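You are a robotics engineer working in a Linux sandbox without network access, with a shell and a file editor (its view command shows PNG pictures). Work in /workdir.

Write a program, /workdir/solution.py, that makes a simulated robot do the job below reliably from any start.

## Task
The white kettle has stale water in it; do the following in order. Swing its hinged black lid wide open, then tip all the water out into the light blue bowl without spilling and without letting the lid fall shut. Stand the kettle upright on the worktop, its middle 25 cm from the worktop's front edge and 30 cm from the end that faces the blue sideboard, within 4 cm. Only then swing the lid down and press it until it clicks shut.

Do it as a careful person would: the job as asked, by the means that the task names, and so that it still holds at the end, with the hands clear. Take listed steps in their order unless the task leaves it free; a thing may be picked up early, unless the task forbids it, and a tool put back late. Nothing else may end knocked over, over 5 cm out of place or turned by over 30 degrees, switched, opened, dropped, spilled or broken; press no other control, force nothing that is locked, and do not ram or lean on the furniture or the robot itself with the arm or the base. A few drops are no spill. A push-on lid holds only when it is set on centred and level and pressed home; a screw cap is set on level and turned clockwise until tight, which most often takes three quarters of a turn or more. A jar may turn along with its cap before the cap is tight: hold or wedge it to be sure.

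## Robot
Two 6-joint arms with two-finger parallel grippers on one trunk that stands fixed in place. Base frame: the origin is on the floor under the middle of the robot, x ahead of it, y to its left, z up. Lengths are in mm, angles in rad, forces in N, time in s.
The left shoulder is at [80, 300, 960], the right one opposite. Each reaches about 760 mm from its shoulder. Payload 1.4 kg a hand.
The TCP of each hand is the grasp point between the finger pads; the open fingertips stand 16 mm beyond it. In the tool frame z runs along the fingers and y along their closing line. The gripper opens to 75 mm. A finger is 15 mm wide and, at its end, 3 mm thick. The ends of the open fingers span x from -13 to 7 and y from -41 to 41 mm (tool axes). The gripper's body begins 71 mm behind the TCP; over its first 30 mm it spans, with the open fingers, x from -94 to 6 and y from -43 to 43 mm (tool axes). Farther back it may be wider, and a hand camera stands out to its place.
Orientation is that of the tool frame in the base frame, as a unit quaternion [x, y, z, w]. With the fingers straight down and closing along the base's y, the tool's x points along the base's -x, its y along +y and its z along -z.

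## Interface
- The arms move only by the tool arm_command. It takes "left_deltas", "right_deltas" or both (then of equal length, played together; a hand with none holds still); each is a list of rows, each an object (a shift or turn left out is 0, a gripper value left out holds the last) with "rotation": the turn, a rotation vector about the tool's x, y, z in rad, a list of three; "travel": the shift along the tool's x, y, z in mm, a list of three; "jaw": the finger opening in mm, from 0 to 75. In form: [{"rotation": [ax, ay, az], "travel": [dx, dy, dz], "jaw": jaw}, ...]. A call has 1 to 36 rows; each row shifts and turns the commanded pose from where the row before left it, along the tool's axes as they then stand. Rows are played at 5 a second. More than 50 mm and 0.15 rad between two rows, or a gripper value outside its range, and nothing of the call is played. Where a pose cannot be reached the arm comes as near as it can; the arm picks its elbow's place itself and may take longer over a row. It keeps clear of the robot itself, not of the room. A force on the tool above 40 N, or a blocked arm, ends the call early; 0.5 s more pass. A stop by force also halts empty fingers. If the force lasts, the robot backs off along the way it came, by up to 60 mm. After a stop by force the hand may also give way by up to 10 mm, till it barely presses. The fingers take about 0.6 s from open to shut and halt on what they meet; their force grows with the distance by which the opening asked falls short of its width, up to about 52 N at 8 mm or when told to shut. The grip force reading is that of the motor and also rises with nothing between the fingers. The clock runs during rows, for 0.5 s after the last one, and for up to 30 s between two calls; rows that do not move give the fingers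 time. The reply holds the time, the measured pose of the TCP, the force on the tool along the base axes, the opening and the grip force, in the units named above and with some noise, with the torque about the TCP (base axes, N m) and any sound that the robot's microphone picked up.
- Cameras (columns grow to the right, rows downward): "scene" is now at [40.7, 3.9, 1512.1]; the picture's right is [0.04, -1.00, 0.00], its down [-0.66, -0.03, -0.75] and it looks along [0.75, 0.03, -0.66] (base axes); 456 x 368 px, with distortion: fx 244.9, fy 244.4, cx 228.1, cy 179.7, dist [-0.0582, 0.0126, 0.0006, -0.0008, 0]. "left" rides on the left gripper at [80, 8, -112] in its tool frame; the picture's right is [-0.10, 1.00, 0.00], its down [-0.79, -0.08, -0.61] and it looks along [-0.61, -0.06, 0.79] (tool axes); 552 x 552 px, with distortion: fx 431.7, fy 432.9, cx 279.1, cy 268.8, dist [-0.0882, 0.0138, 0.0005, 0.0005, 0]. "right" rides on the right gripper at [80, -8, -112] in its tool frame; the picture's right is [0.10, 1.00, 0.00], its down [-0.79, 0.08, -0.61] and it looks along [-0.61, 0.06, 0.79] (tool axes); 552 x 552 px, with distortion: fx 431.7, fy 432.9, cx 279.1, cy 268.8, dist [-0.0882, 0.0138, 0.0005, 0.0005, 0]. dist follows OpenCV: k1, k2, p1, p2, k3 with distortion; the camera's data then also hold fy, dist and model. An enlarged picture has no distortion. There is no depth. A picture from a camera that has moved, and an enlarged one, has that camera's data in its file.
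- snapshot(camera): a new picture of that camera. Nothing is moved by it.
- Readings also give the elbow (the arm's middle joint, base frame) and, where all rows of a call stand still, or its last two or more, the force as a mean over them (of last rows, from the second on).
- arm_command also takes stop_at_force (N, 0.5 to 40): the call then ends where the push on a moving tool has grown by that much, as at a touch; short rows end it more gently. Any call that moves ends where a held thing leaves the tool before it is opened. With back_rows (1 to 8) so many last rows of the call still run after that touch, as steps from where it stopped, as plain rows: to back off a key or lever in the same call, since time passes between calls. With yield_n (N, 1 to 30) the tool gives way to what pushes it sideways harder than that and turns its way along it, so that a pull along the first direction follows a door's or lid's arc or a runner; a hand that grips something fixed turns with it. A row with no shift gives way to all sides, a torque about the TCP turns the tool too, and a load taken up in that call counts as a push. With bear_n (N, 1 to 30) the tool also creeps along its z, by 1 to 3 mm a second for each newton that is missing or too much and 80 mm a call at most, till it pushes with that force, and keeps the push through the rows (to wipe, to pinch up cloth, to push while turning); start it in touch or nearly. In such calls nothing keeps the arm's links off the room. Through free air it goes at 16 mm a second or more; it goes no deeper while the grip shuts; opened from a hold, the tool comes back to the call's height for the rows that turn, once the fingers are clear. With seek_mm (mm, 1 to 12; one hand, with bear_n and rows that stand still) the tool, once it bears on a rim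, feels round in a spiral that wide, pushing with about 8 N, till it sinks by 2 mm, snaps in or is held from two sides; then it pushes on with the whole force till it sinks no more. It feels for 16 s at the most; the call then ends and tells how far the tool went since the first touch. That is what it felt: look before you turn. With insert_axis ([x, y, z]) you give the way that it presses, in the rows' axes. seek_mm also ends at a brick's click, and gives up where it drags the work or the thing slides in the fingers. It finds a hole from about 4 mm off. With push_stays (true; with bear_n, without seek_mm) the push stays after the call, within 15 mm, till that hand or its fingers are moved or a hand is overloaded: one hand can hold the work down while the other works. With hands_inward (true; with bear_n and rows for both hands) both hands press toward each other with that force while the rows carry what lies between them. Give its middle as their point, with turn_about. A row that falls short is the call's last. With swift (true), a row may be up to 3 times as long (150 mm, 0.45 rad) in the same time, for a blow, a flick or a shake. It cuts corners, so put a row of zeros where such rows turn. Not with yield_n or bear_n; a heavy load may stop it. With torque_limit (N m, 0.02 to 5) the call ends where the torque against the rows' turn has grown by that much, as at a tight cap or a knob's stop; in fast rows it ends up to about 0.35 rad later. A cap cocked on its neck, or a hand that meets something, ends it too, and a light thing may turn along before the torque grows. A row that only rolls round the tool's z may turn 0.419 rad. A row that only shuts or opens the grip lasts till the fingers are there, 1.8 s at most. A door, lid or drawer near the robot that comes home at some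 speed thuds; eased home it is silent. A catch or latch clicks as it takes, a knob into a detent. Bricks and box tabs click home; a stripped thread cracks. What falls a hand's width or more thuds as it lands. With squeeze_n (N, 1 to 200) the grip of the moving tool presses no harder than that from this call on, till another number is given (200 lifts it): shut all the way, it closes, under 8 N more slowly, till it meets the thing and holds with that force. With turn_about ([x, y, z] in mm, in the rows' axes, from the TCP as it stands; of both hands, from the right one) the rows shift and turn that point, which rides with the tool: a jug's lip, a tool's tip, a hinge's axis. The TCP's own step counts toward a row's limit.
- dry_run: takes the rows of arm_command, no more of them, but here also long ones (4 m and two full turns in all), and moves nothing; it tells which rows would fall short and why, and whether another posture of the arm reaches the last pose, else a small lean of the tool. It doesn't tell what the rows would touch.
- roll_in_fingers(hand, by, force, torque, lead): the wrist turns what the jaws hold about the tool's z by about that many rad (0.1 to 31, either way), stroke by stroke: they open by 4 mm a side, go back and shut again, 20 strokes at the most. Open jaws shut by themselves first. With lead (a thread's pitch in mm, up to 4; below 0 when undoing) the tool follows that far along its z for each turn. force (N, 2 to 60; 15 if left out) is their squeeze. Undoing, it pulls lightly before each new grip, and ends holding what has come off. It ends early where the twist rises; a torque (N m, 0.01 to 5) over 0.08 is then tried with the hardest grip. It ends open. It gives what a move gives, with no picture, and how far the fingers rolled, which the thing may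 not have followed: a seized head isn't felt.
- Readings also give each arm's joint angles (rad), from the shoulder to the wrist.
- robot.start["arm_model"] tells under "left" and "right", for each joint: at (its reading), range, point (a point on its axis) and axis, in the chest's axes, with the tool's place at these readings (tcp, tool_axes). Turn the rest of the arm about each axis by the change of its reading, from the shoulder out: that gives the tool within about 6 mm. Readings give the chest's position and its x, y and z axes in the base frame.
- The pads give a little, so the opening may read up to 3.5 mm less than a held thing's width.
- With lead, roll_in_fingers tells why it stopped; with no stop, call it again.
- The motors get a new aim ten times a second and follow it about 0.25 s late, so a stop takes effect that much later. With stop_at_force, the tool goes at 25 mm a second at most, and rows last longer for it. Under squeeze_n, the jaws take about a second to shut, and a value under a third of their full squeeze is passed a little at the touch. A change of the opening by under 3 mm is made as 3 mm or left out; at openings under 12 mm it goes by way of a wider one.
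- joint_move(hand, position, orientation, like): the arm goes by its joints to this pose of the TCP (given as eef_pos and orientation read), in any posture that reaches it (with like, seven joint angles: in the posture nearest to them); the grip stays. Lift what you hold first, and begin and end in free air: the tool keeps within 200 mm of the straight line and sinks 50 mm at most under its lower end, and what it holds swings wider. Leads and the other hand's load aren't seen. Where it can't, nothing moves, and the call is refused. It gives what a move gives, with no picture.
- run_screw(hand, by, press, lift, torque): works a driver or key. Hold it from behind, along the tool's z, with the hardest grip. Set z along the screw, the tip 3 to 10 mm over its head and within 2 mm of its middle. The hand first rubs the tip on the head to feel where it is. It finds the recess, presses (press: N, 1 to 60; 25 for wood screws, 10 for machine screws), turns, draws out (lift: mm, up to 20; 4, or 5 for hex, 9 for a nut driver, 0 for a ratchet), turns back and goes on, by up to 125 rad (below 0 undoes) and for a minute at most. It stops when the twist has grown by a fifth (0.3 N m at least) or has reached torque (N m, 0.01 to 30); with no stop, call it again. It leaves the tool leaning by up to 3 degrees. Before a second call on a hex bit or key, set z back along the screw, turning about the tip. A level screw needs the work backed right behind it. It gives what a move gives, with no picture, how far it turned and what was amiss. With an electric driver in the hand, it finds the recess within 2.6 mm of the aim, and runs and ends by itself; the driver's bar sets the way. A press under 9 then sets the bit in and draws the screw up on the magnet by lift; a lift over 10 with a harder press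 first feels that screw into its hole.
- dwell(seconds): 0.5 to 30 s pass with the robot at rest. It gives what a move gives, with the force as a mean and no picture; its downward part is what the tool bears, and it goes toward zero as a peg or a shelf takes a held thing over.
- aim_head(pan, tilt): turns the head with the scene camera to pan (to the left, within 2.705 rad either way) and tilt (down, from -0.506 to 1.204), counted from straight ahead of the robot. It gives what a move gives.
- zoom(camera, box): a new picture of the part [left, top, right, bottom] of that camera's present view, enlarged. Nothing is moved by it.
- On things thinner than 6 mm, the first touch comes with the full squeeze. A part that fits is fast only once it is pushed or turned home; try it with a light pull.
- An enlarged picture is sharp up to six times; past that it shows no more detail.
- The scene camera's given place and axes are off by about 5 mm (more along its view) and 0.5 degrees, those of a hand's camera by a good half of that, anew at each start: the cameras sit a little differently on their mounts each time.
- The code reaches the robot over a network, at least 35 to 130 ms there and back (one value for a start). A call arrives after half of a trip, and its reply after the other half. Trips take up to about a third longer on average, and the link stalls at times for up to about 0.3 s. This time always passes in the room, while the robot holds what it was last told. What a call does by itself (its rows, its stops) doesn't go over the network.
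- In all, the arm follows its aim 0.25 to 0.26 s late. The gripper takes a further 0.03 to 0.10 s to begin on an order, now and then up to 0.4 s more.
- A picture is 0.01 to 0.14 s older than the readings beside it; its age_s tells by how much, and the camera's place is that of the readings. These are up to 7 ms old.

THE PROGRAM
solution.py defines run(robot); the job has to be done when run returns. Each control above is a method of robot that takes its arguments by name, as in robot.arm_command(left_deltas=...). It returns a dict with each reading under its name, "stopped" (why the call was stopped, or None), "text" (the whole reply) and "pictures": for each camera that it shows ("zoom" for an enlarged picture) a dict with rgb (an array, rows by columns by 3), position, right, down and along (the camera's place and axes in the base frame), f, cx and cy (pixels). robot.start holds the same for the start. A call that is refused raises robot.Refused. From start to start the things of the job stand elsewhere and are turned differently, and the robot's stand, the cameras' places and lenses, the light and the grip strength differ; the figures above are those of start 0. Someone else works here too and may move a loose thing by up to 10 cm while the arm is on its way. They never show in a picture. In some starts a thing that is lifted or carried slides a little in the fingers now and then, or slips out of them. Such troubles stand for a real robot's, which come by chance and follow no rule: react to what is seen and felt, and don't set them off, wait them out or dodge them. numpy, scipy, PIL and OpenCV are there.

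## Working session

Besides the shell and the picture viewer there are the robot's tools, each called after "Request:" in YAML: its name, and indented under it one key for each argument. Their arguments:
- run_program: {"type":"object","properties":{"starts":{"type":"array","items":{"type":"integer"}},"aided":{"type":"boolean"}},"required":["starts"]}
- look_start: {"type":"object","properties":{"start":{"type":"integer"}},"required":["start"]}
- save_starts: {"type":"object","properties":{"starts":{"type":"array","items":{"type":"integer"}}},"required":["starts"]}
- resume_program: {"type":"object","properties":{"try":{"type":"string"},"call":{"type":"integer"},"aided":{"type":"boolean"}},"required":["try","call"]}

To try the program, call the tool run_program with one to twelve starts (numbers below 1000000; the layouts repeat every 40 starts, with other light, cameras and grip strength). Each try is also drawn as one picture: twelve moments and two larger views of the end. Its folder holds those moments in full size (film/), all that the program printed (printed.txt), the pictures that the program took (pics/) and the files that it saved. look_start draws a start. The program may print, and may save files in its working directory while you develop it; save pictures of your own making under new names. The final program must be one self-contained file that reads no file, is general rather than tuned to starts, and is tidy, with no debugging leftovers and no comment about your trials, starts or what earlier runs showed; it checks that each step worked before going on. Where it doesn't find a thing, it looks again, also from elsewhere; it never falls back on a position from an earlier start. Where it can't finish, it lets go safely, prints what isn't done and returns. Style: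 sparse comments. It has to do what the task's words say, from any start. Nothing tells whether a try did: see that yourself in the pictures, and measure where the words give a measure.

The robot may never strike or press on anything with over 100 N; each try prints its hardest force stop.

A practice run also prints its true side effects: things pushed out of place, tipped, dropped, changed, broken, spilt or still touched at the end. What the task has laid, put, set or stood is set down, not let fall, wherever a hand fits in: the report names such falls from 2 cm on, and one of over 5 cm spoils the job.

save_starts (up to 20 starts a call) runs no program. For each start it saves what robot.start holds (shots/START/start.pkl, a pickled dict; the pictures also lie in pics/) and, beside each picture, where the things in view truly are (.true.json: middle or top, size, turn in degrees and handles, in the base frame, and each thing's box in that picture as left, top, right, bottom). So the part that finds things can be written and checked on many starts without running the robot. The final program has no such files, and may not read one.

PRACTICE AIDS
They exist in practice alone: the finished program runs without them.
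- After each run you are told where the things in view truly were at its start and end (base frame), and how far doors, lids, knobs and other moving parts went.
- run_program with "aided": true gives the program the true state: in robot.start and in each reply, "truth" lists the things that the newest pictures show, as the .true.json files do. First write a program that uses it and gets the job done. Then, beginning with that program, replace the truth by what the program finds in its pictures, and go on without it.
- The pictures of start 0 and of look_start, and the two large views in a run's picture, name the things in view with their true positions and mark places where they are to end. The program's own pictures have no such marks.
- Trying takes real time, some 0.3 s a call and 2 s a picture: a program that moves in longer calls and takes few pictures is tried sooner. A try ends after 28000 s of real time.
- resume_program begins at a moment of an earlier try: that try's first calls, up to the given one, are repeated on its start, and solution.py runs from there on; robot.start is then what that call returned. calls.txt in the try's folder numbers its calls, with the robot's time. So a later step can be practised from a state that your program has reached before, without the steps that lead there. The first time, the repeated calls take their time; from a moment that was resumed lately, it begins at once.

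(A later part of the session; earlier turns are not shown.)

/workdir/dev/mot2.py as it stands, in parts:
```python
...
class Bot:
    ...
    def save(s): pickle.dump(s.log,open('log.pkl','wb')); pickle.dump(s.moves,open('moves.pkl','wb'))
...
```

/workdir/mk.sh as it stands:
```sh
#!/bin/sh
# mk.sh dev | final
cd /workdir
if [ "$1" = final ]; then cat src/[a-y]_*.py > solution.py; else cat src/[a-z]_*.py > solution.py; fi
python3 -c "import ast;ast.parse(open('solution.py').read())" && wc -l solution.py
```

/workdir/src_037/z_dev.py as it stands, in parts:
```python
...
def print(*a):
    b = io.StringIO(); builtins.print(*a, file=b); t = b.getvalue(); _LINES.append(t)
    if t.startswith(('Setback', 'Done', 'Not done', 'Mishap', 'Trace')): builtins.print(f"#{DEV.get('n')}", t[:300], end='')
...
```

```bash
cd /workdir; cat > dev/zooms.py <<'E'
import glob,sys,numpy as np
from PIL import Image,ImageDraw
fs=sorted(glob.glob(f'/workdir/runs/{sys.argv[1]}/pics/*_zoom.png'))
fs=[f for f in fs if int(sys.argv[2])<=int(f[-12:-9])<=int(sys.argv[3])]
c=int(sys.argv[4]); w=1600//c; h=w*186//230
W=Image.new('RGB',(c*w,-(-len(fs)//c)*h))
for i,f in enumerate(fs):
    im=Image.open(f).convert('RGB').resize((w,h),Image.LANCZOS); ImageDraw.Draw(im).text((3,3),f[-12:-9],fill='red'); W.paste(im,((i%c)*w,(i//c)*h))
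W.save('/workdir/view/zooms.png')
E
python3 dev/zooms.py 040_start6007 0 999 7
```

```text
(no output)
```

View /workdir/view/zooms.png

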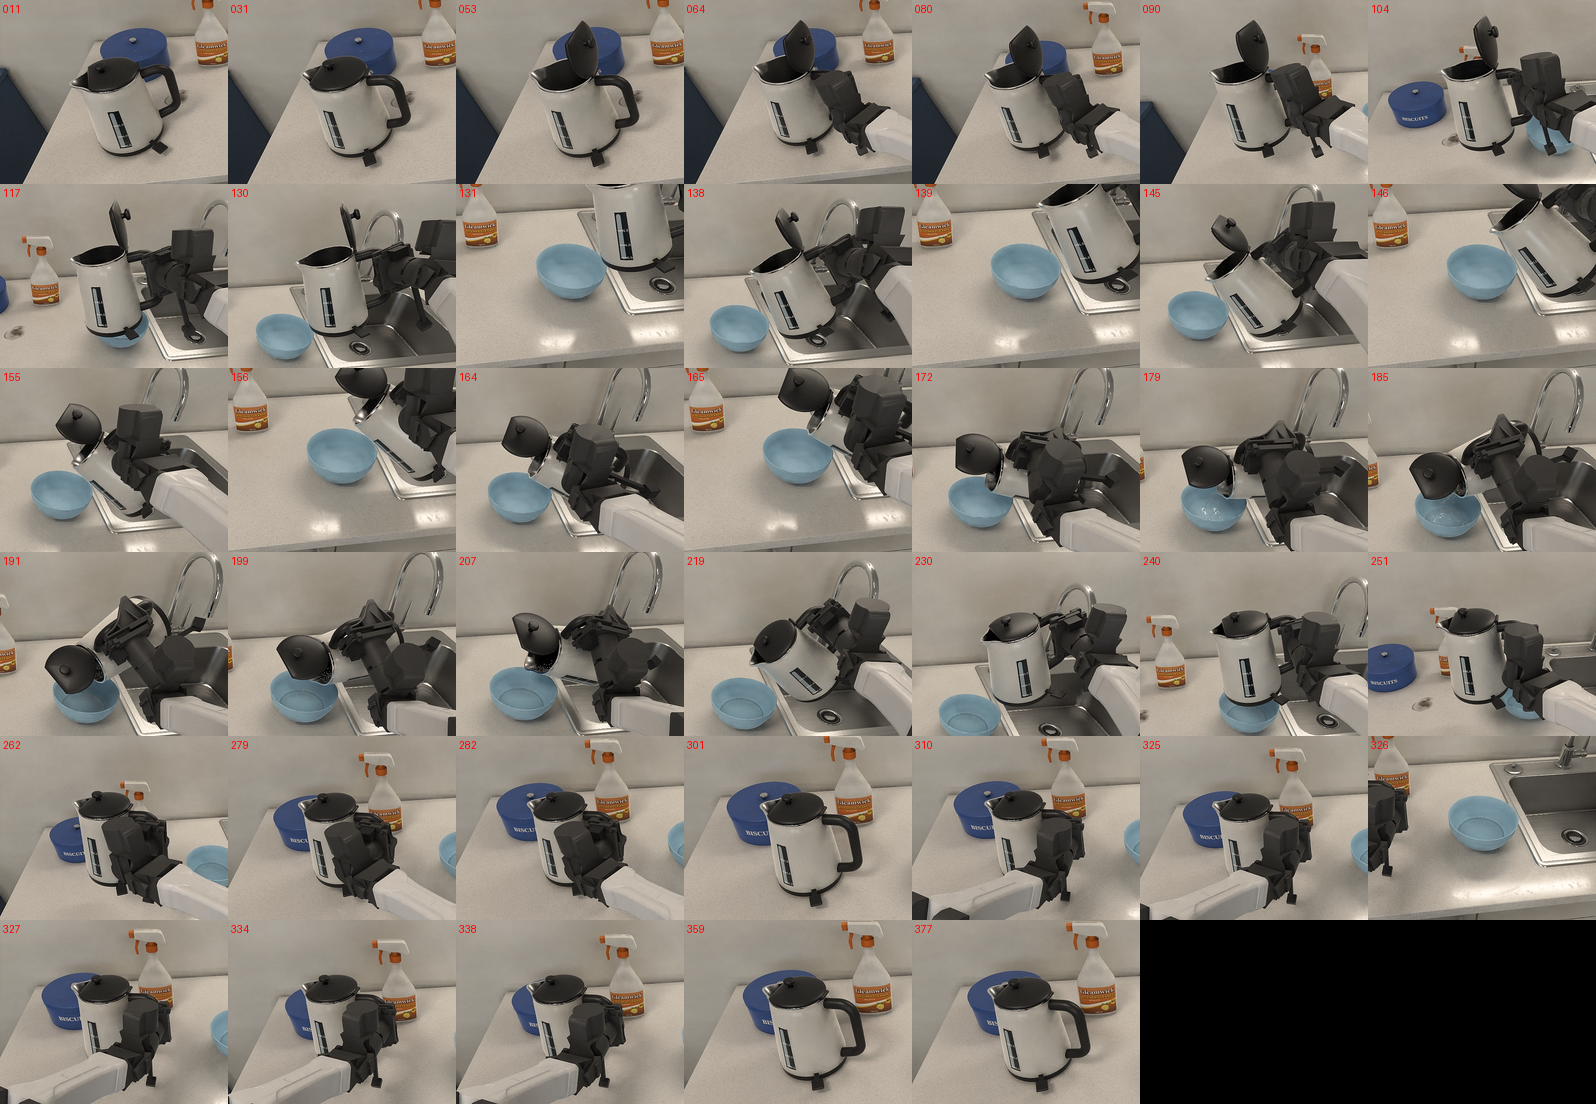

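```bash
cd /workdir && python3 - <<'E'
import glob,numpy as np
from PIL import Image,ImageDraw
ds=sorted(glob.glob('/workdir/runs/03[3678]_*'))+sorted(glob.glob('/workdir/runs/040_*'))
w,h=133,108; W=Image.new('RGB',(12*w,5*h))
for i,d in enumerate(ds):
    sc=sorted(glob.glob(d+'/pics/*_scene.png')); f=sc[-2]; n=int(f[-13:-10])
    im=Image.open(f[:-13]+f'{n+1:03d}_zoom.png').convert('RGB').resize((w,h),Image.LANCZOS); ImageDraw.Draw(im).text((3,3),d[-4:],fill='red'); W.paste(im,((i%12)*w,(i//12)*h))
print(len(ds)); W.save('/workdir/view/lids.png')
E
```

```text
60
```

View /workdir/view/lids.png

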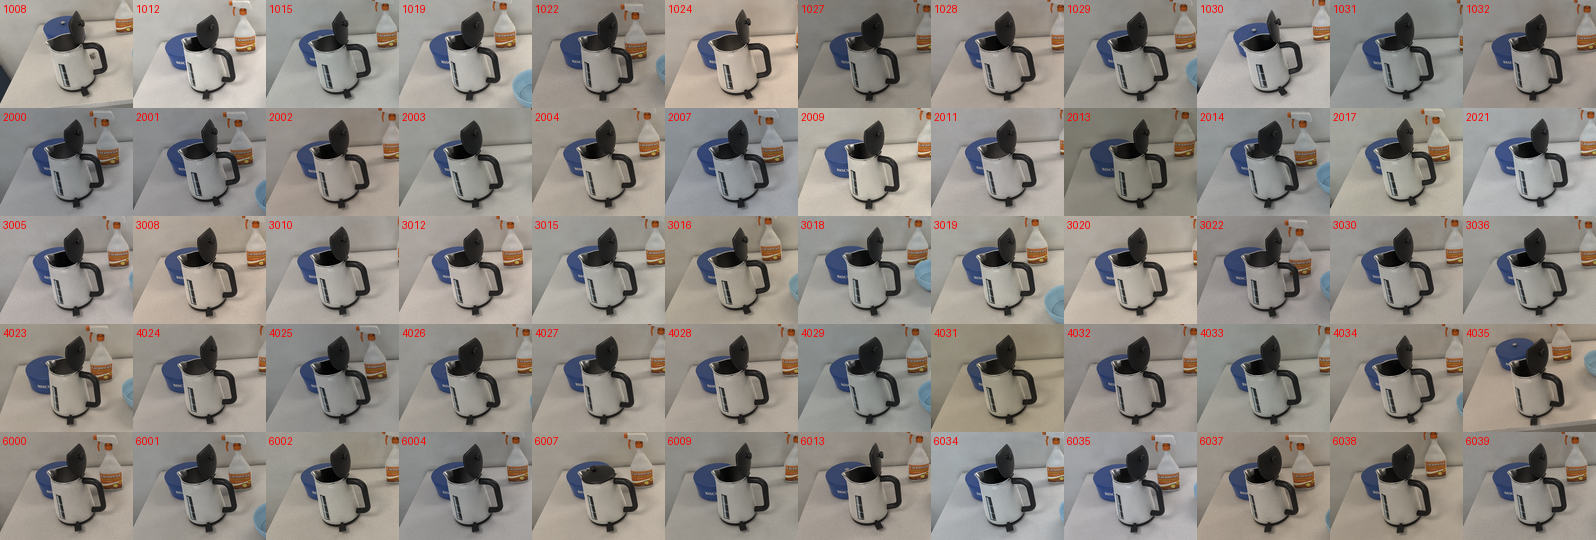

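```bash
cd /workdir && ./mk.sh dev
```

```text
1361 solution.py
```

Request:
run_program:
  starts: [6007,6013]
  aided: true

```text
start 6007: the program ran to its end; ended at 440 s after 353 calls; force stops 0; side effects: none; picture: runs/041_start6007/film.png
truly, at the start (base frame, mm): kettle lid middle [585.0, 231.0, 1109.0], turned to -0.0 degrees (shut 0.0, open 82.0); kettle middle [592.0, 204.0, 1008.0], turned -73.0 degrees; bowl middle [639.0, -210.0, 951.0], turned 87.0 degrees; left sink counter worktop top [738.0, 73.0, 910.0], turned -90.0 degrees; kettle switch middle [507.0, 153.0, 932.0], turned to -0.0 degrees (shut 0.0, open 14.0); sink counter cupboard door middle [477.0, 128.0, 515.0], turned to 0.0 degrees (shut 0.0, open 94.0)
truly, at the end (base frame, mm): kettle lid middle [696.0, 160.0, 1109.0], turned to -0.0 degrees (shut 0.0, open 82.0); kettle middle [690.0, 133.0, 1008.0], turned -101.0 degrees; bowl middle [639.0, -210.0, 951.0], turned 87.0 degrees
truly, parts that move: kettle lid turns from 0 (shut) to 82 (open) degrees: -0 at the start, -0 to 82 on the way, -0 at the end; kettle switch turns from 0 (shut) to 14 (open) degrees: -0 at the start, -0 to -0 on the way, 0 at the end; sink counter cupboard door turns from 0 (shut) to 94 (open) degrees: 0 at the start, 0 to 0 on the way, 0 at the end; spray bottle trigger turns from 0 (shut) to 20 (open) degrees: -0 at the start, -0 to -0 on the way, -0 at the end; tap spout turns from 0 (shut) to 60 (open) degrees: 0 at the start, 0 to 0 on the way, 0 at the end; tap lever turns from 0 (shut) to 40 (open) degrees: -0 at the start, -0 to -0 on the way, -0 at the end
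#267 Setback: the hand does not find the kettle where the head saw it.
#331 Setback: the hand does not find the kettle where the head saw it.
#353 Done: the kettle is empty, stands on its place, and its lid has clicked shut.

start 6013: the program ran to its end; ended at 384 s after 300 calls; force stops 0; side effects: none; picture: runs/041_start6013/film.png
truly, at the start (base frame, mm): kettle lid middle [632.0, 70.0, 1109.0], turned to -0.0 degrees (shut 0.0, open 82.0); kettle middle [605.0, 79.0, 1008.0], turned 162.0 degrees; bowl middle [721.0, -295.0, 951.0], turned 62.0 degrees; left sink counter worktop top [738.0, -27.0, 910.0], turned -90.0 degrees; kettle switch middle [612.0, 178.0, 932.0], turned to -0.0 degrees (shut 0.0, open 14.0)
truly, at the end (base frame, mm): kettle lid middle [677.0, 61.0, 1109.0], turned to -0.0 degrees (shut 0.0, open 82.0); kettle middle [669.0, 34.0, 1008.0], turned -106.0 degrees; bowl middle [721.0, -295.0, 951.0], turned 62.0 degrees; left sink counter worktop top [738.0, -27.0, 910.0], turned -90.0 degrees
truly, parts that move: kettle lid turns from 0 (shut) to 82 (open) degrees: -0 at the start, -0 to 82 on the way, -0 at the end; kettle switch turns from 0 (shut) to 14 (open) degrees: -0 at the start, -0 to -0 on the way, 0 at the end; spray bottle trigger turns from 0 (shut) to 20 (open) degrees: -0 at the start, -0 to -0 on the way, -0 at the end; tap spout turns from 0 (shut) to 60 (open) degrees: 0 at the start, 0 to 0 on the way, 0 at the end
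#13 Setback: the hand does not find the kettle where the head saw it.
#38 Setback: the hand does not find the kettle where the head saw it.
#300 Done: the kettle is empty, stands on its place, and its lid has clicked shut.
```

```bash
cd /workdir && cat > dev/pour.py <<'E'
import sys,re,numpy as np,glob
# compact view of the pour: tilt/lean/lid/beta/pitch per step, tau
for d in sorted(glob.glob('/workdir/runs/'+sys.argv[1])):
    print('==',d[-12:]); line=''
    for l in open(d+'/dev.txt'):
        if '| z' in l:
            r={k:float(v) for k,v in re.findall(r'([a-z]+)(-?[0-9.]+)',l.split('| ')[-1])}
            if r['t']>25:
                th,g=np.radians([r['t'],r['ln']]); tau=np.sin(th)*np.cos(g)*.990+np.cos(th)*.139
                gr=re.search(r' g(\d+)',l).group(1)
                line+=f" [{r['t']:.0f} ln{-r['ln']:.0f} b{r['b']:.0f} p{r['p']:.0f} L{r['lid']:.0f} τ{tau:.2f}]"
        if 'stance' in l:
            if line: print('   ',line,'g'+gr)
            line=''; print(l.strip(),end='')
    print(line)
E
python3 dev/pour.py '041_start6007'; grep -B4 Setback runs/041_*/dev.txt | grep -E 'sight|Setback' | cut -c1-150
```

```text
== 41_start6007
stance [70.  0.  4. 20.] mark 1.19stance [70.  0.  4. 34.] mark 1.02     [26 ln-3 b23 p13 L82 τ0.56] [28 ln-2 b23 p13 L81 τ0.59] [31 ln-2 b23 p13 L81 τ0.63] [34 ln-3 b23 p12 L81 τ0.67] g58
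stance [75.  3.  4. 48.] mark 1.26     [37 ln-2 b23 p13 L81 τ0.71] [40 ln-1 b23 p13 L81 τ0.74] [42 ln-1 b23 p13 L81 τ0.77] [46 ln0 b23 p13 L81 τ0.81] [48 ln0 b23 p13 L81 τ0.83] g58
stance [80. 19.  4. 60.] mark 2.43     [50 ln2 b23 p13 L81 τ0.85] [52 ln5 b23 p13 L81 τ0.86] [55 ln8 b23 p13 L81 τ0.88] [56 ln11 b23 p13 L81 τ0.88] [58 ln14 b23 p12 L81 τ0.89] [60 ln17 b22 p12 L81 τ0.89] g58
stance [85. 27.  4. 72.] mark 3.12     [62 ln19 b23 p12 L81 τ0.89] [65 ln20 b22 p12 L81 τ0.90] [67 ln22 b22 p11 L81 τ0.90] [69 ln23 b20 p10 L81 τ0.90] [72 ln24 b19 p9 L81 τ0.90] g58
stance [90. 29.  4. 82.] mark 2.42     [74 ln24 b19 p8 L81 τ0.91] [75 ln25 b18 p8 L81 τ0.90] [78 ln26 b18 p7 L81 τ0.90] [79 ln27 b17 p7 L81 τ0.89] [82 ln22 b9 p7 L81 τ0.93] g58
stance [95. 29.  4. 91.] mark 1.65     [83 ln22 b9 p6 L81 τ0.93] [85 ln24 b9 p6 L81 τ0.91] [87 ln26 b9 p6 L81 τ0.90] [89 ln21 b1 p6 L81 τ0.93] [91 ln23 b1 p6 L81 τ0.91] g58
stance [105.  27.   4. 100.] mark 1.39     [93 ln23 b1 p6 L81 τ0.90] [94 ln23 b1 p6 L81 τ0.90] [96 ln24 b1 p6 L81 τ0.88] [98 ln26 b1 p6 L81 τ0.86] [100 ln26 b1 p6 L81 τ0.85] g58
stance [110.  23.   4. 108.] mark 0.78     [103 ln26 b1 p6 L81 τ0.84] [106 ln26 b1 p6 L81 τ0.82] [108 ln24 b1 p6 L81 τ0.82] g58
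stance [105.  29.   4.  91.] mark 0.83     [106 ln25 b1 p6 L81 τ0.82] [103 ln26 b1 p6 L81 τ0.84] [101 ln26 b1 p6 L81 τ0.85] [97 ln28 b2 p6 L81 τ0.85] [94 ln29 b1 p6 L81 τ0.85] [92 ln25 b-3 p6 L81 τ0.89] g58
stance [100.  27.   4.  72.] mark 1.06     [88 ln21 b-7 p4 L80 τ0.93] [85 ln22 b-7 p4 L80 τ0.93] [82 ln22 b-7 p4 L80 τ0.93] [80 ln23 b-7 p4 L80 τ0.92] [77 ln24 b-7 p4 L80 τ0.91] [73 ln24 b-7 p4 L80 τ0.91] [71 ln24 b-7 p4 L80 τ0.90] g59
stance [95.  3.  4. 48.] mark 1.79     [69 ln22 b-7 p4 L80 τ0.91] [66 ln18 b-7 p5 L80 τ0.92] [64 ln16 b-7 p4 L80 τ0.92] [62 ln14 b-7 p4 L80 τ0.91] [60 ln13 b-7 p4 L80 τ0.90] [58 ln11 b-7 p4 L80 τ0.90] [55 ln9 b-7 p4 L80 τ0.88] [53 ln7 b-7 p5 L80 τ0.87] [51 ln6 b-7 p5 L80 τ0.85] [49 ln4 b-7 p4 L80 τ0.84] g58
stance [95.  0.  4. 20.] mark 1.15 [45 ln3 b-7 p5 L80 τ0.80] [42 ln3 b-7 p5 L80 τ0.76] [39 ln3 b-7 p5 L80 τ0.73] [35 ln2 b-7 p4 L81 τ0.68] [32 ln2 b-7 p5 L81 τ0.64] [29 ln1 b-7 p5 L81 τ0.60] [26 ln1 b-7 p5 L81 τ0.56]
runs/041_start6007/dev.txt-  sight shares [0.77, 0.76, 0.73] moved [ 36  -3 -15][ 2  1 -2]
runs/041_start6007/dev.txt-  sight shares [0.76, 0.75, 0.73] moved [-1  2  4][0 0 0]
runs/041_start6007/dev.txt:Setback: the hand does not find the kettle where the head saw it.
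runs/041_start6007/dev.txt-  sight shares [0.88, 0.8, 0.77] moved [ 29  -4 -14][ 2  2 -1]
runs/041_start6007/dev.txt-  sight shares [0.76, 0.75, 0.74] moved [4 5 3][0 1 0]
runs/041_start6007/dev.txt:Setback: the hand does not find the kettle where the head saw it.
runs/041_start6013/dev.txt-  sight shares [0.72, 0.58, 0.51] moved [ 30 -17  -4][0 2 0]
runs/041_start6013/dev.txt-  sight shares [0.64, 0.64, 0.55] moved [-2 -2  2][0 0 0]
runs/041_start6013/dev.txt:Setback: the hand does not find the kettle where the head saw it.
runs/041_start6013/dev.txt-  sight shares [0.87, 0.85, 0.84] moved [ 31 -14  -3][0 2 1]
runs/041_start6013/dev.txt-  sight shares [0.79, 0.79, 0.76] moved [-1 -4  2][0 0 0]
runs/041_start6013/dev.txt:Setback: the hand does not find the kettle where the head saw it.
```

```bash
cd /workdir && ls && cat mk.sh && wc -l src/*
```

```text
dev
mk.sh
pics
runs
shots
solution.py
src
src_033
src_037
start0
view
#!/bin/sh
# mk.sh dev | final
cd /workdir
if [ "$1" = final ]; then cat src/[a-y]_*.py > solution.py; else cat src/[a-z]_*.py > solution.py; fi
python3 -c "import ast;ast.parse(open('solution.py').read())" && wc -l solution.py
  190 src/a_geo.py
  120 src/b_model.py
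  237 src/c_vis.py
  217 src/d_plan.py
  150 src/e_arm.py
  365 src/f_job.py
   82 src/z_dev.py
 1361 total
```

```bash
cd /workdir && cat src/d_plan.py
```

```text
# ---------------------------------------------------------------- planning

BACK = 350.0  # farther from the front edge than this, other things stand on the worktop
STAND_OFFS = (145, 85)
HIGH = 135.0  # the kettle's foot passes over the bowl at this height
LOW = 30.0
# The stages of pouring. At steep tilts the handle leans toward the robot, so that the hinge is
# aslant and the lid cannot fall shut. The brim is the rim's lowest point, where the water leaves.
TILTS = np.array([20, 34, 48, 60, 72, 82, 91, 100, 108]) * DEG
LEANS = np.array([0, 0, 3, 19, 27, 29, 29, 27, 23]) * DEG
BRIM_HEIGHTS = np.array([236, 192, 125, 91, 63, 45, 35, 31, 29])  # over the bowl's rim
BRIM_LEEWAY = np.array([60, 50, 40, 24, 16, 16, 16, 16, 16])


def knob_grasp(azimuth, down):
    R = pointing(azimuth, down)
    return pose(R, KNOB - 2 * Z + 5 * R[:, 2])


def handle_grasp(azimuth):
    """From the side, with the fingers' width on the straight part of the bar."""
    R = rot(Y, -4 * DEG) @ pointing(azimuth, 15 * DEG)
    return pose(R, BAR + 23 * R[:, 2])


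def weight_in(grasp):
    return move(np.linalg.inv(grasp), WEIGHT_AT)


LID_GRASPS = [(hand, knob_grasp((90 + askew) * DEG, down * DEG), abs(askew) / 200 + (hand == "right") / 5 + (down < 0) / 4)
              for hand in SIDE for askew in (0, -12, 12, 24) for down in (2, 8, -2)]
TWIST_GRASPS = [(hand, knob_grasp(azimuth * DEG, down * DEG))
                for hand in SIDE for azimuth in range(-130, 131, 10) for down in (8, 2)]
POUR_GRASP = handle_grasp(112 * DEG)
CARRY_GRASPS = [(hand, handle_grasp(side * (90 + askew) * DEG), askew / 100 + 0.2 * (side < 0))
                for hand in SIDE for side in (1, -1) for askew in (4, 13, 22)]


def stands_about(point, span, step, yaws=np.arange(-150, -39, 10) * DEG):
    offsets = np.arange(-span, span + 1, step)
    return np.array([standing(point[0] + dx, point[1] + dy, yaw) for dx in offsets for dy in offsets for yaw in yaws])


def pouring(bowl, stance):
    """The kettle's pose for a stance: heading, lean, the brim's offset toward the robot, and tilt."""
    heading, lean, aside, tilt = np.moveaxis(stance, -1, 0)
    near = np.cross(Z, level(heading))
    R = rot(near, tilt) @ rot(Z, heading - lean - np.pi)
    height = BOWL[-1, 1] + np.interp(tilt, TILTS, BRIM_HEIGHTS)
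    brim = bowl + height[..., None] * Z - 18 * level(heading) + aside[..., None] * near
    return pose(R, brim - np.einsum("...ij,...j->...i", R, BODY[-1, 1] * Z - BODY[-1, 0] * level(lean)))


class Scene:
    """What was last seen, and what can be done there. Marks are 1 for easy and 0 for not possible."""

    def __init__(self, corner, bowl, kettle, lid, failed):
        self.corner, self.bowl, self.kettle, self.lid, self.failed = corner, bowl, kettle, lid, failed
        self.goal = move(corner, 250 * X - 300 * Y)

    def room(self, centres, radii, lifted=True):
        """A mark for how well these balls keep off the bowl, the worktop and the things at its back."""
        x, y, z = np.moveaxis(move(np.linalg.inv(self.corner), centres), -1, 0)
        out = np.linalg.norm((centres - self.bowl)[..., :2], axis=-1) - np.interp(z, BOWL[:, 1], BOWL[:, 0])
        over = z - BOWL[-1, 1]
        free = np.where(out > 0, np.hypot(out, np.maximum(over, 0)), over)
        if lifted:
            free = np.minimum(free, np.max([z, -x, y], axis=0))
        behind = np.maximum(BACK - x, z - 300) - radii
        return np.minimum((free - radii - 3) / 25, np.maximum(0.6 + behind / 60, 0.2 + behind / 500)).min(-1)

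    def arm_mark(self, hand, T, load_at=None):
        return np.minimum(comfort(hand, T, load_at), self.room(*arm_balls(hand, T)))

    def stand_mark(self, K):
        x, y, _ = np.moveaxis((np.linalg.inv(self.corner) @ K)[..., :3, 3], -1, 0)
        return np.minimum(self.room(move(K, KETTLE_BALLS[:, :3]), KETTLE_BALLS[:, 3], False), (np.minimum(x, -y) - 40) / 50)

    def grasp_mark(self, hand, T, load_at=None):
        mark = np.min([self.arm_mark(hand, T, load_at)] + [self.arm_mark(hand, backed(T, d)) for d in STAND_OFFS], axis=0)
        for failed in self.failed:
            mark = mark.clip(max=1) - 0.3 * np.exp(-(((T - failed) / [0.25, 0.25, 0.25, 40]) ** 2).sum((-2, -1)))
        return mark

    def lid_marks(self, K):
        return np.array([np.min([self.grasp_mark(hand, K @ swing(a) @ grasp) for a in (0, OPEN)]
                                + [comfort(hand, K @ swing(OPEN / 2) @ grasp)], axis=0).clip(max=1) - fuss
                         for hand, grasp, fuss in LID_GRASPS])

    def lift_mark(self, hand, K, grasp):
        return np.minimum(self.grasp_mark(hand, K @ grasp, weight_in(grasp)),
                          comfort(hand, shifted(K, LOW * Z) @ grasp, weight_in(grasp)))

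    def ready_mark(self, K):
        """How well the lid can be opened and the kettle be taken up for pouring."""
        mark = self.lift_mark("right", K, POUR_GRASP)
        return mark if self.lid else np.minimum(mark, self.lid_marks(K).max(0))

    def over(self, hand, K, grasp):
        """A pose high enough to pass the bowl, as nearly above a stand as reach and room allow."""
        shifts = np.array([d * level(a * DEG) for d in range(0, 160, 15) for a in (150, 180, 210, 240)])
        ways = np.array([[shifted(K, shift * u + (LOW + (HIGH - LOW) * u) * Z) for u in (0.25, 0.5, 0.75, 1)] for shift in shifts])
        marks = np.minimum(self.arm_mark(hand, ways @ grasp, weight_in(grasp)),
                           self.room(move(ways, KETTLE_BALLS[:, :3]), KETTLE_BALLS[:, 3], False))
        scores = marks.clip(max=0.7).mean(1) + marks.clip(max=0.7).min(1) - np.linalg.norm(shifts, axis=1) / 600
        return ways[np.argmax(scores), -1]

    def ready_stands(self):
        stands = stands_about(self.kettle[:3, 3], 150, 30)
        way = np.linalg.norm(stands[:, :3, 3] - self.kettle[:3, 3], axis=1)
        return stands, np.minimum(self.ready_mark(stands), self.stand_mark(stands)).clip(max=1) - way / 300

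    def handier_stands(self):
        """Ready stands and, as a second choice, stands nearer to both hands."""
        stands, marks = self.ready_stands()
        near = stands_about(self.corner[0, 3] * X + 130 * X + 80 * Y, 40, 20, yaw_of(self.kettle) + np.linspace(-0.6, 0.6, 5))
        return np.r_[stands, near], np.r_[marks, self.stand_mark(near)], np.r_[0 * marks, np.ones(len(near))]

    def goal_stands(self, least):
        """Poses at the goal or a little off it, with marks and costs; the lid's mark there has to pass the least."""
        nudges = flat_grid((-4, 0, 4), range(-18, 19, 6)) - TOP * Z - MIDDLES.mean(0)
        stands = np.array([standing(*self.goal[:2], yaw * DEG) @ pose(p=nudge) for yaw in range(-150, -39, 5) for nudge in nudges])
        stands = stands[self.off_goal(stands) < 24]
        lid = self.lid_marks(stands).max(0)
        return stands, np.minimum(lid - least, self.stand_mark(stands)), self.off_goal(stands) / 25 - lid.clip(max=0.7)

    def off_goal(self, K):
        return np.linalg.norm((move(K, MIDDLES) - self.goal)[..., :2], axis=-1).max(-1)

    def plan_carry(self, stands, marks, costs=0):
        """The hand, the grasp and the one of the stands that go best together, with their mark."""
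        plans = []
        for hand, grasp, fuss in CARRY_GRASPS:
            start = self.lift_mark(hand, self.kettle, grasp)
            if start > 0:
                both = np.minimum(np.minimum(marks, self.lift_mark(hand, stands, grasp)), min(start, 1))
                turn = abs(wrap(np.arctan2(stands[:, 1, 0], stands[:, 0, 0]) - yaw_of(self.kettle)))
                scores = both - costs - fuss - turn / 20 - 9 * (both < 0)
                plans.append((scores.max(), hand, grasp, stands[np.argmax(scores)]))
        if not plans or max(plan[0] for plan in plans) < -5:
            raise Setback("no hand can carry the kettle from where it stands")
        return max(plans, key=lambda plan: plan[0])[1:]

    def plan_set_down(self, hand, grasp):
        """Where this hand stands the kettle: at the goal, or where the left hand can take it on."""
        stands, marks, costs = self.goal_stands(0)
        direct = np.minimum(marks, self.lift_mark(hand, stands, grasp)).clip(max=1)
        if direct.max() > 0.25:
            return stands[np.argmax(direct - costs - 9 * (direct < 0.25))]
        stands = stands_about(self.goal - 60 * X, 120, 20)
        onward = np.max([self.lift_mark("left", stands, g).clip(max=1) - fuss for _, g, fuss in CARRY_GRASPS[:3]], axis=0)
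        marks = np.min([onward, self.lift_mark(hand, stands, grasp), self.stand_mark(stands)], axis=0)
        return stands[np.argmax(marks - np.linalg.norm(stands[:, :3, 3] - self.goal, axis=1) / 400)]

    def strokes(self, route, overlap):
        """Splits a route into strokes, each with the grasp on the knob that lasts longest; None if there is a gap."""
        marks = np.array([self.grasp_mark(hand, route @ grasp) for hand, grasp in TWIST_GRASPS])
        fuss = np.array([[0.1 * (hand == "right")] for hand, _ in TWIST_GRASPS])
        u, start, strokes = np.linspace(0, 1, len(route)), 0, []
        while len(strokes) < 5:
            lasting = np.minimum.accumulate(marks[:, start:], axis=1).clip(max=1)
            scores = np.where(lasting > 0.1, u[start:] + 0.4 * (u[start:] == 1) + 0.3 * lasting - fuss, -9)
            i, steps = np.unravel_index(np.argmax(scores), scores.shape)
            strokes.append((*TWIST_GRASPS[i], route[start:start + steps + 1]))
            if start + steps == len(route) - 1:
                return strokes
            if steps < 2 * overlap:
                break
            start += steps - overlap
        return None

    def plan_twist(self):
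        """The hand, its grasp on the knob and the kettle's poses for one stroke toward a ready stand, or None."""
        stands, marks = self.ready_stands()
        K, target = self.kettle, stands[np.argmax(marks)]
        way, short = (target - K)[:3, 3], wrap(yaw_of(target) - yaw_of(K))
        u, plans = np.linspace(0, 1, 61), []
        for turn in (short, short - np.copysign(2 * np.pi, short)):
            # The kettle slides without tipping only while it also turns, so a long way asks for a wiggle.
            yaws = turn * u + max(np.linalg.norm(way) / 40 - abs(turn), 0) / 4 * np.sin(2 * np.pi * u)
            gone = np.r_[0, np.cumsum(abs(np.diff(yaws)) + 1e-6)]
            route = np.array([standing(*(K[:3, 3] + way * g / gone[-1])[:2], yaw_of(K) + a) for g, a in zip(gone, yaws)])
            strokes, room = self.strokes(route, int(6 * DEG / gone[-1] * len(u)) + 1), self.stand_mark(route).min()
            if strokes and room > 0:
                plans.append((2 * min(room, 0.6) - len(strokes) / 2 - abs(turn) / 4, strokes[0]))
        return max(plans, key=lambda plan: plan[0])[1] if plans else None

    def plan_stance(self, bowl, grasp, stance, stages):
        """The first stance of the easiest way from this stance through these stages, with its mark."""
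        heading, lean, aside = np.array(list(itertools.product(np.arange(35, 151, 5) * DEG,
                                                               np.arange(-5, 11, 5) * DEG, (-1, 0, 1, 2)))).T
        stances = np.array([np.c_[heading, LEANS[i] + lean, 4 + BRIM_LEEWAY[i] * aside, TILTS[i] + 0 * lean] for i in stages])
        K = pouring(bowl, stances)
        marks = self.arm_mark("right", K @ grasp, weight_in(grasp))
        room = self.room(move(K, KETTLE_BALLS[:, :3]), KETTLE_BALLS[:, 3])
        costs = abs(lean) / (25 * DEG) + aside ** 2 / 8 + 3 * (0.9 - marks).clip(0) ** 2 + 2 * (0.7 - room).clip(0) ** 2
        to_go = 0
        for before, after, cost in list(zip([stance[None], *stances], stances, costs))[::-1]:
            table = (((before[:, None] - after)[..., :3] / [36 * DEG, 45 * DEG, 80]) ** 2).sum(-1) + cost + to_go
            to_go = table.min(1)
        return stances[0, np.argmin(table)], marks[0, np.argmin(table)]

    def plan_travel(self, hand, A, B):
        """Stages for an empty hand from one pose to another, clear of the kettle and all else."""
        def mark(start, end):
            T = samples(by_joints(hand, start, end))[1:]
            centres, radii = arm_balls(hand, T)
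            off = np.min(depth_in(move(np.linalg.inv(self.kettle), centres), self.lid), axis=0) - radii
            return min(off.min() / 45, self.room(centres, radii).min(), 1)

        far = max(A, B, key=lambda T: T[0, 3])
        vias = [shifted(backed(far, d), h * Z) for d in (30, 90) for h in (0, 70, 140)]
        routes = [(mark(A, B) + 0.1, [B])]
        routes += [(min(mark(A, via), mark(via, B)), [via, B]) for via in vias if comfort(hand, via) > 0.2]
        return max(routes, key=lambda route: route[0])[1]
```

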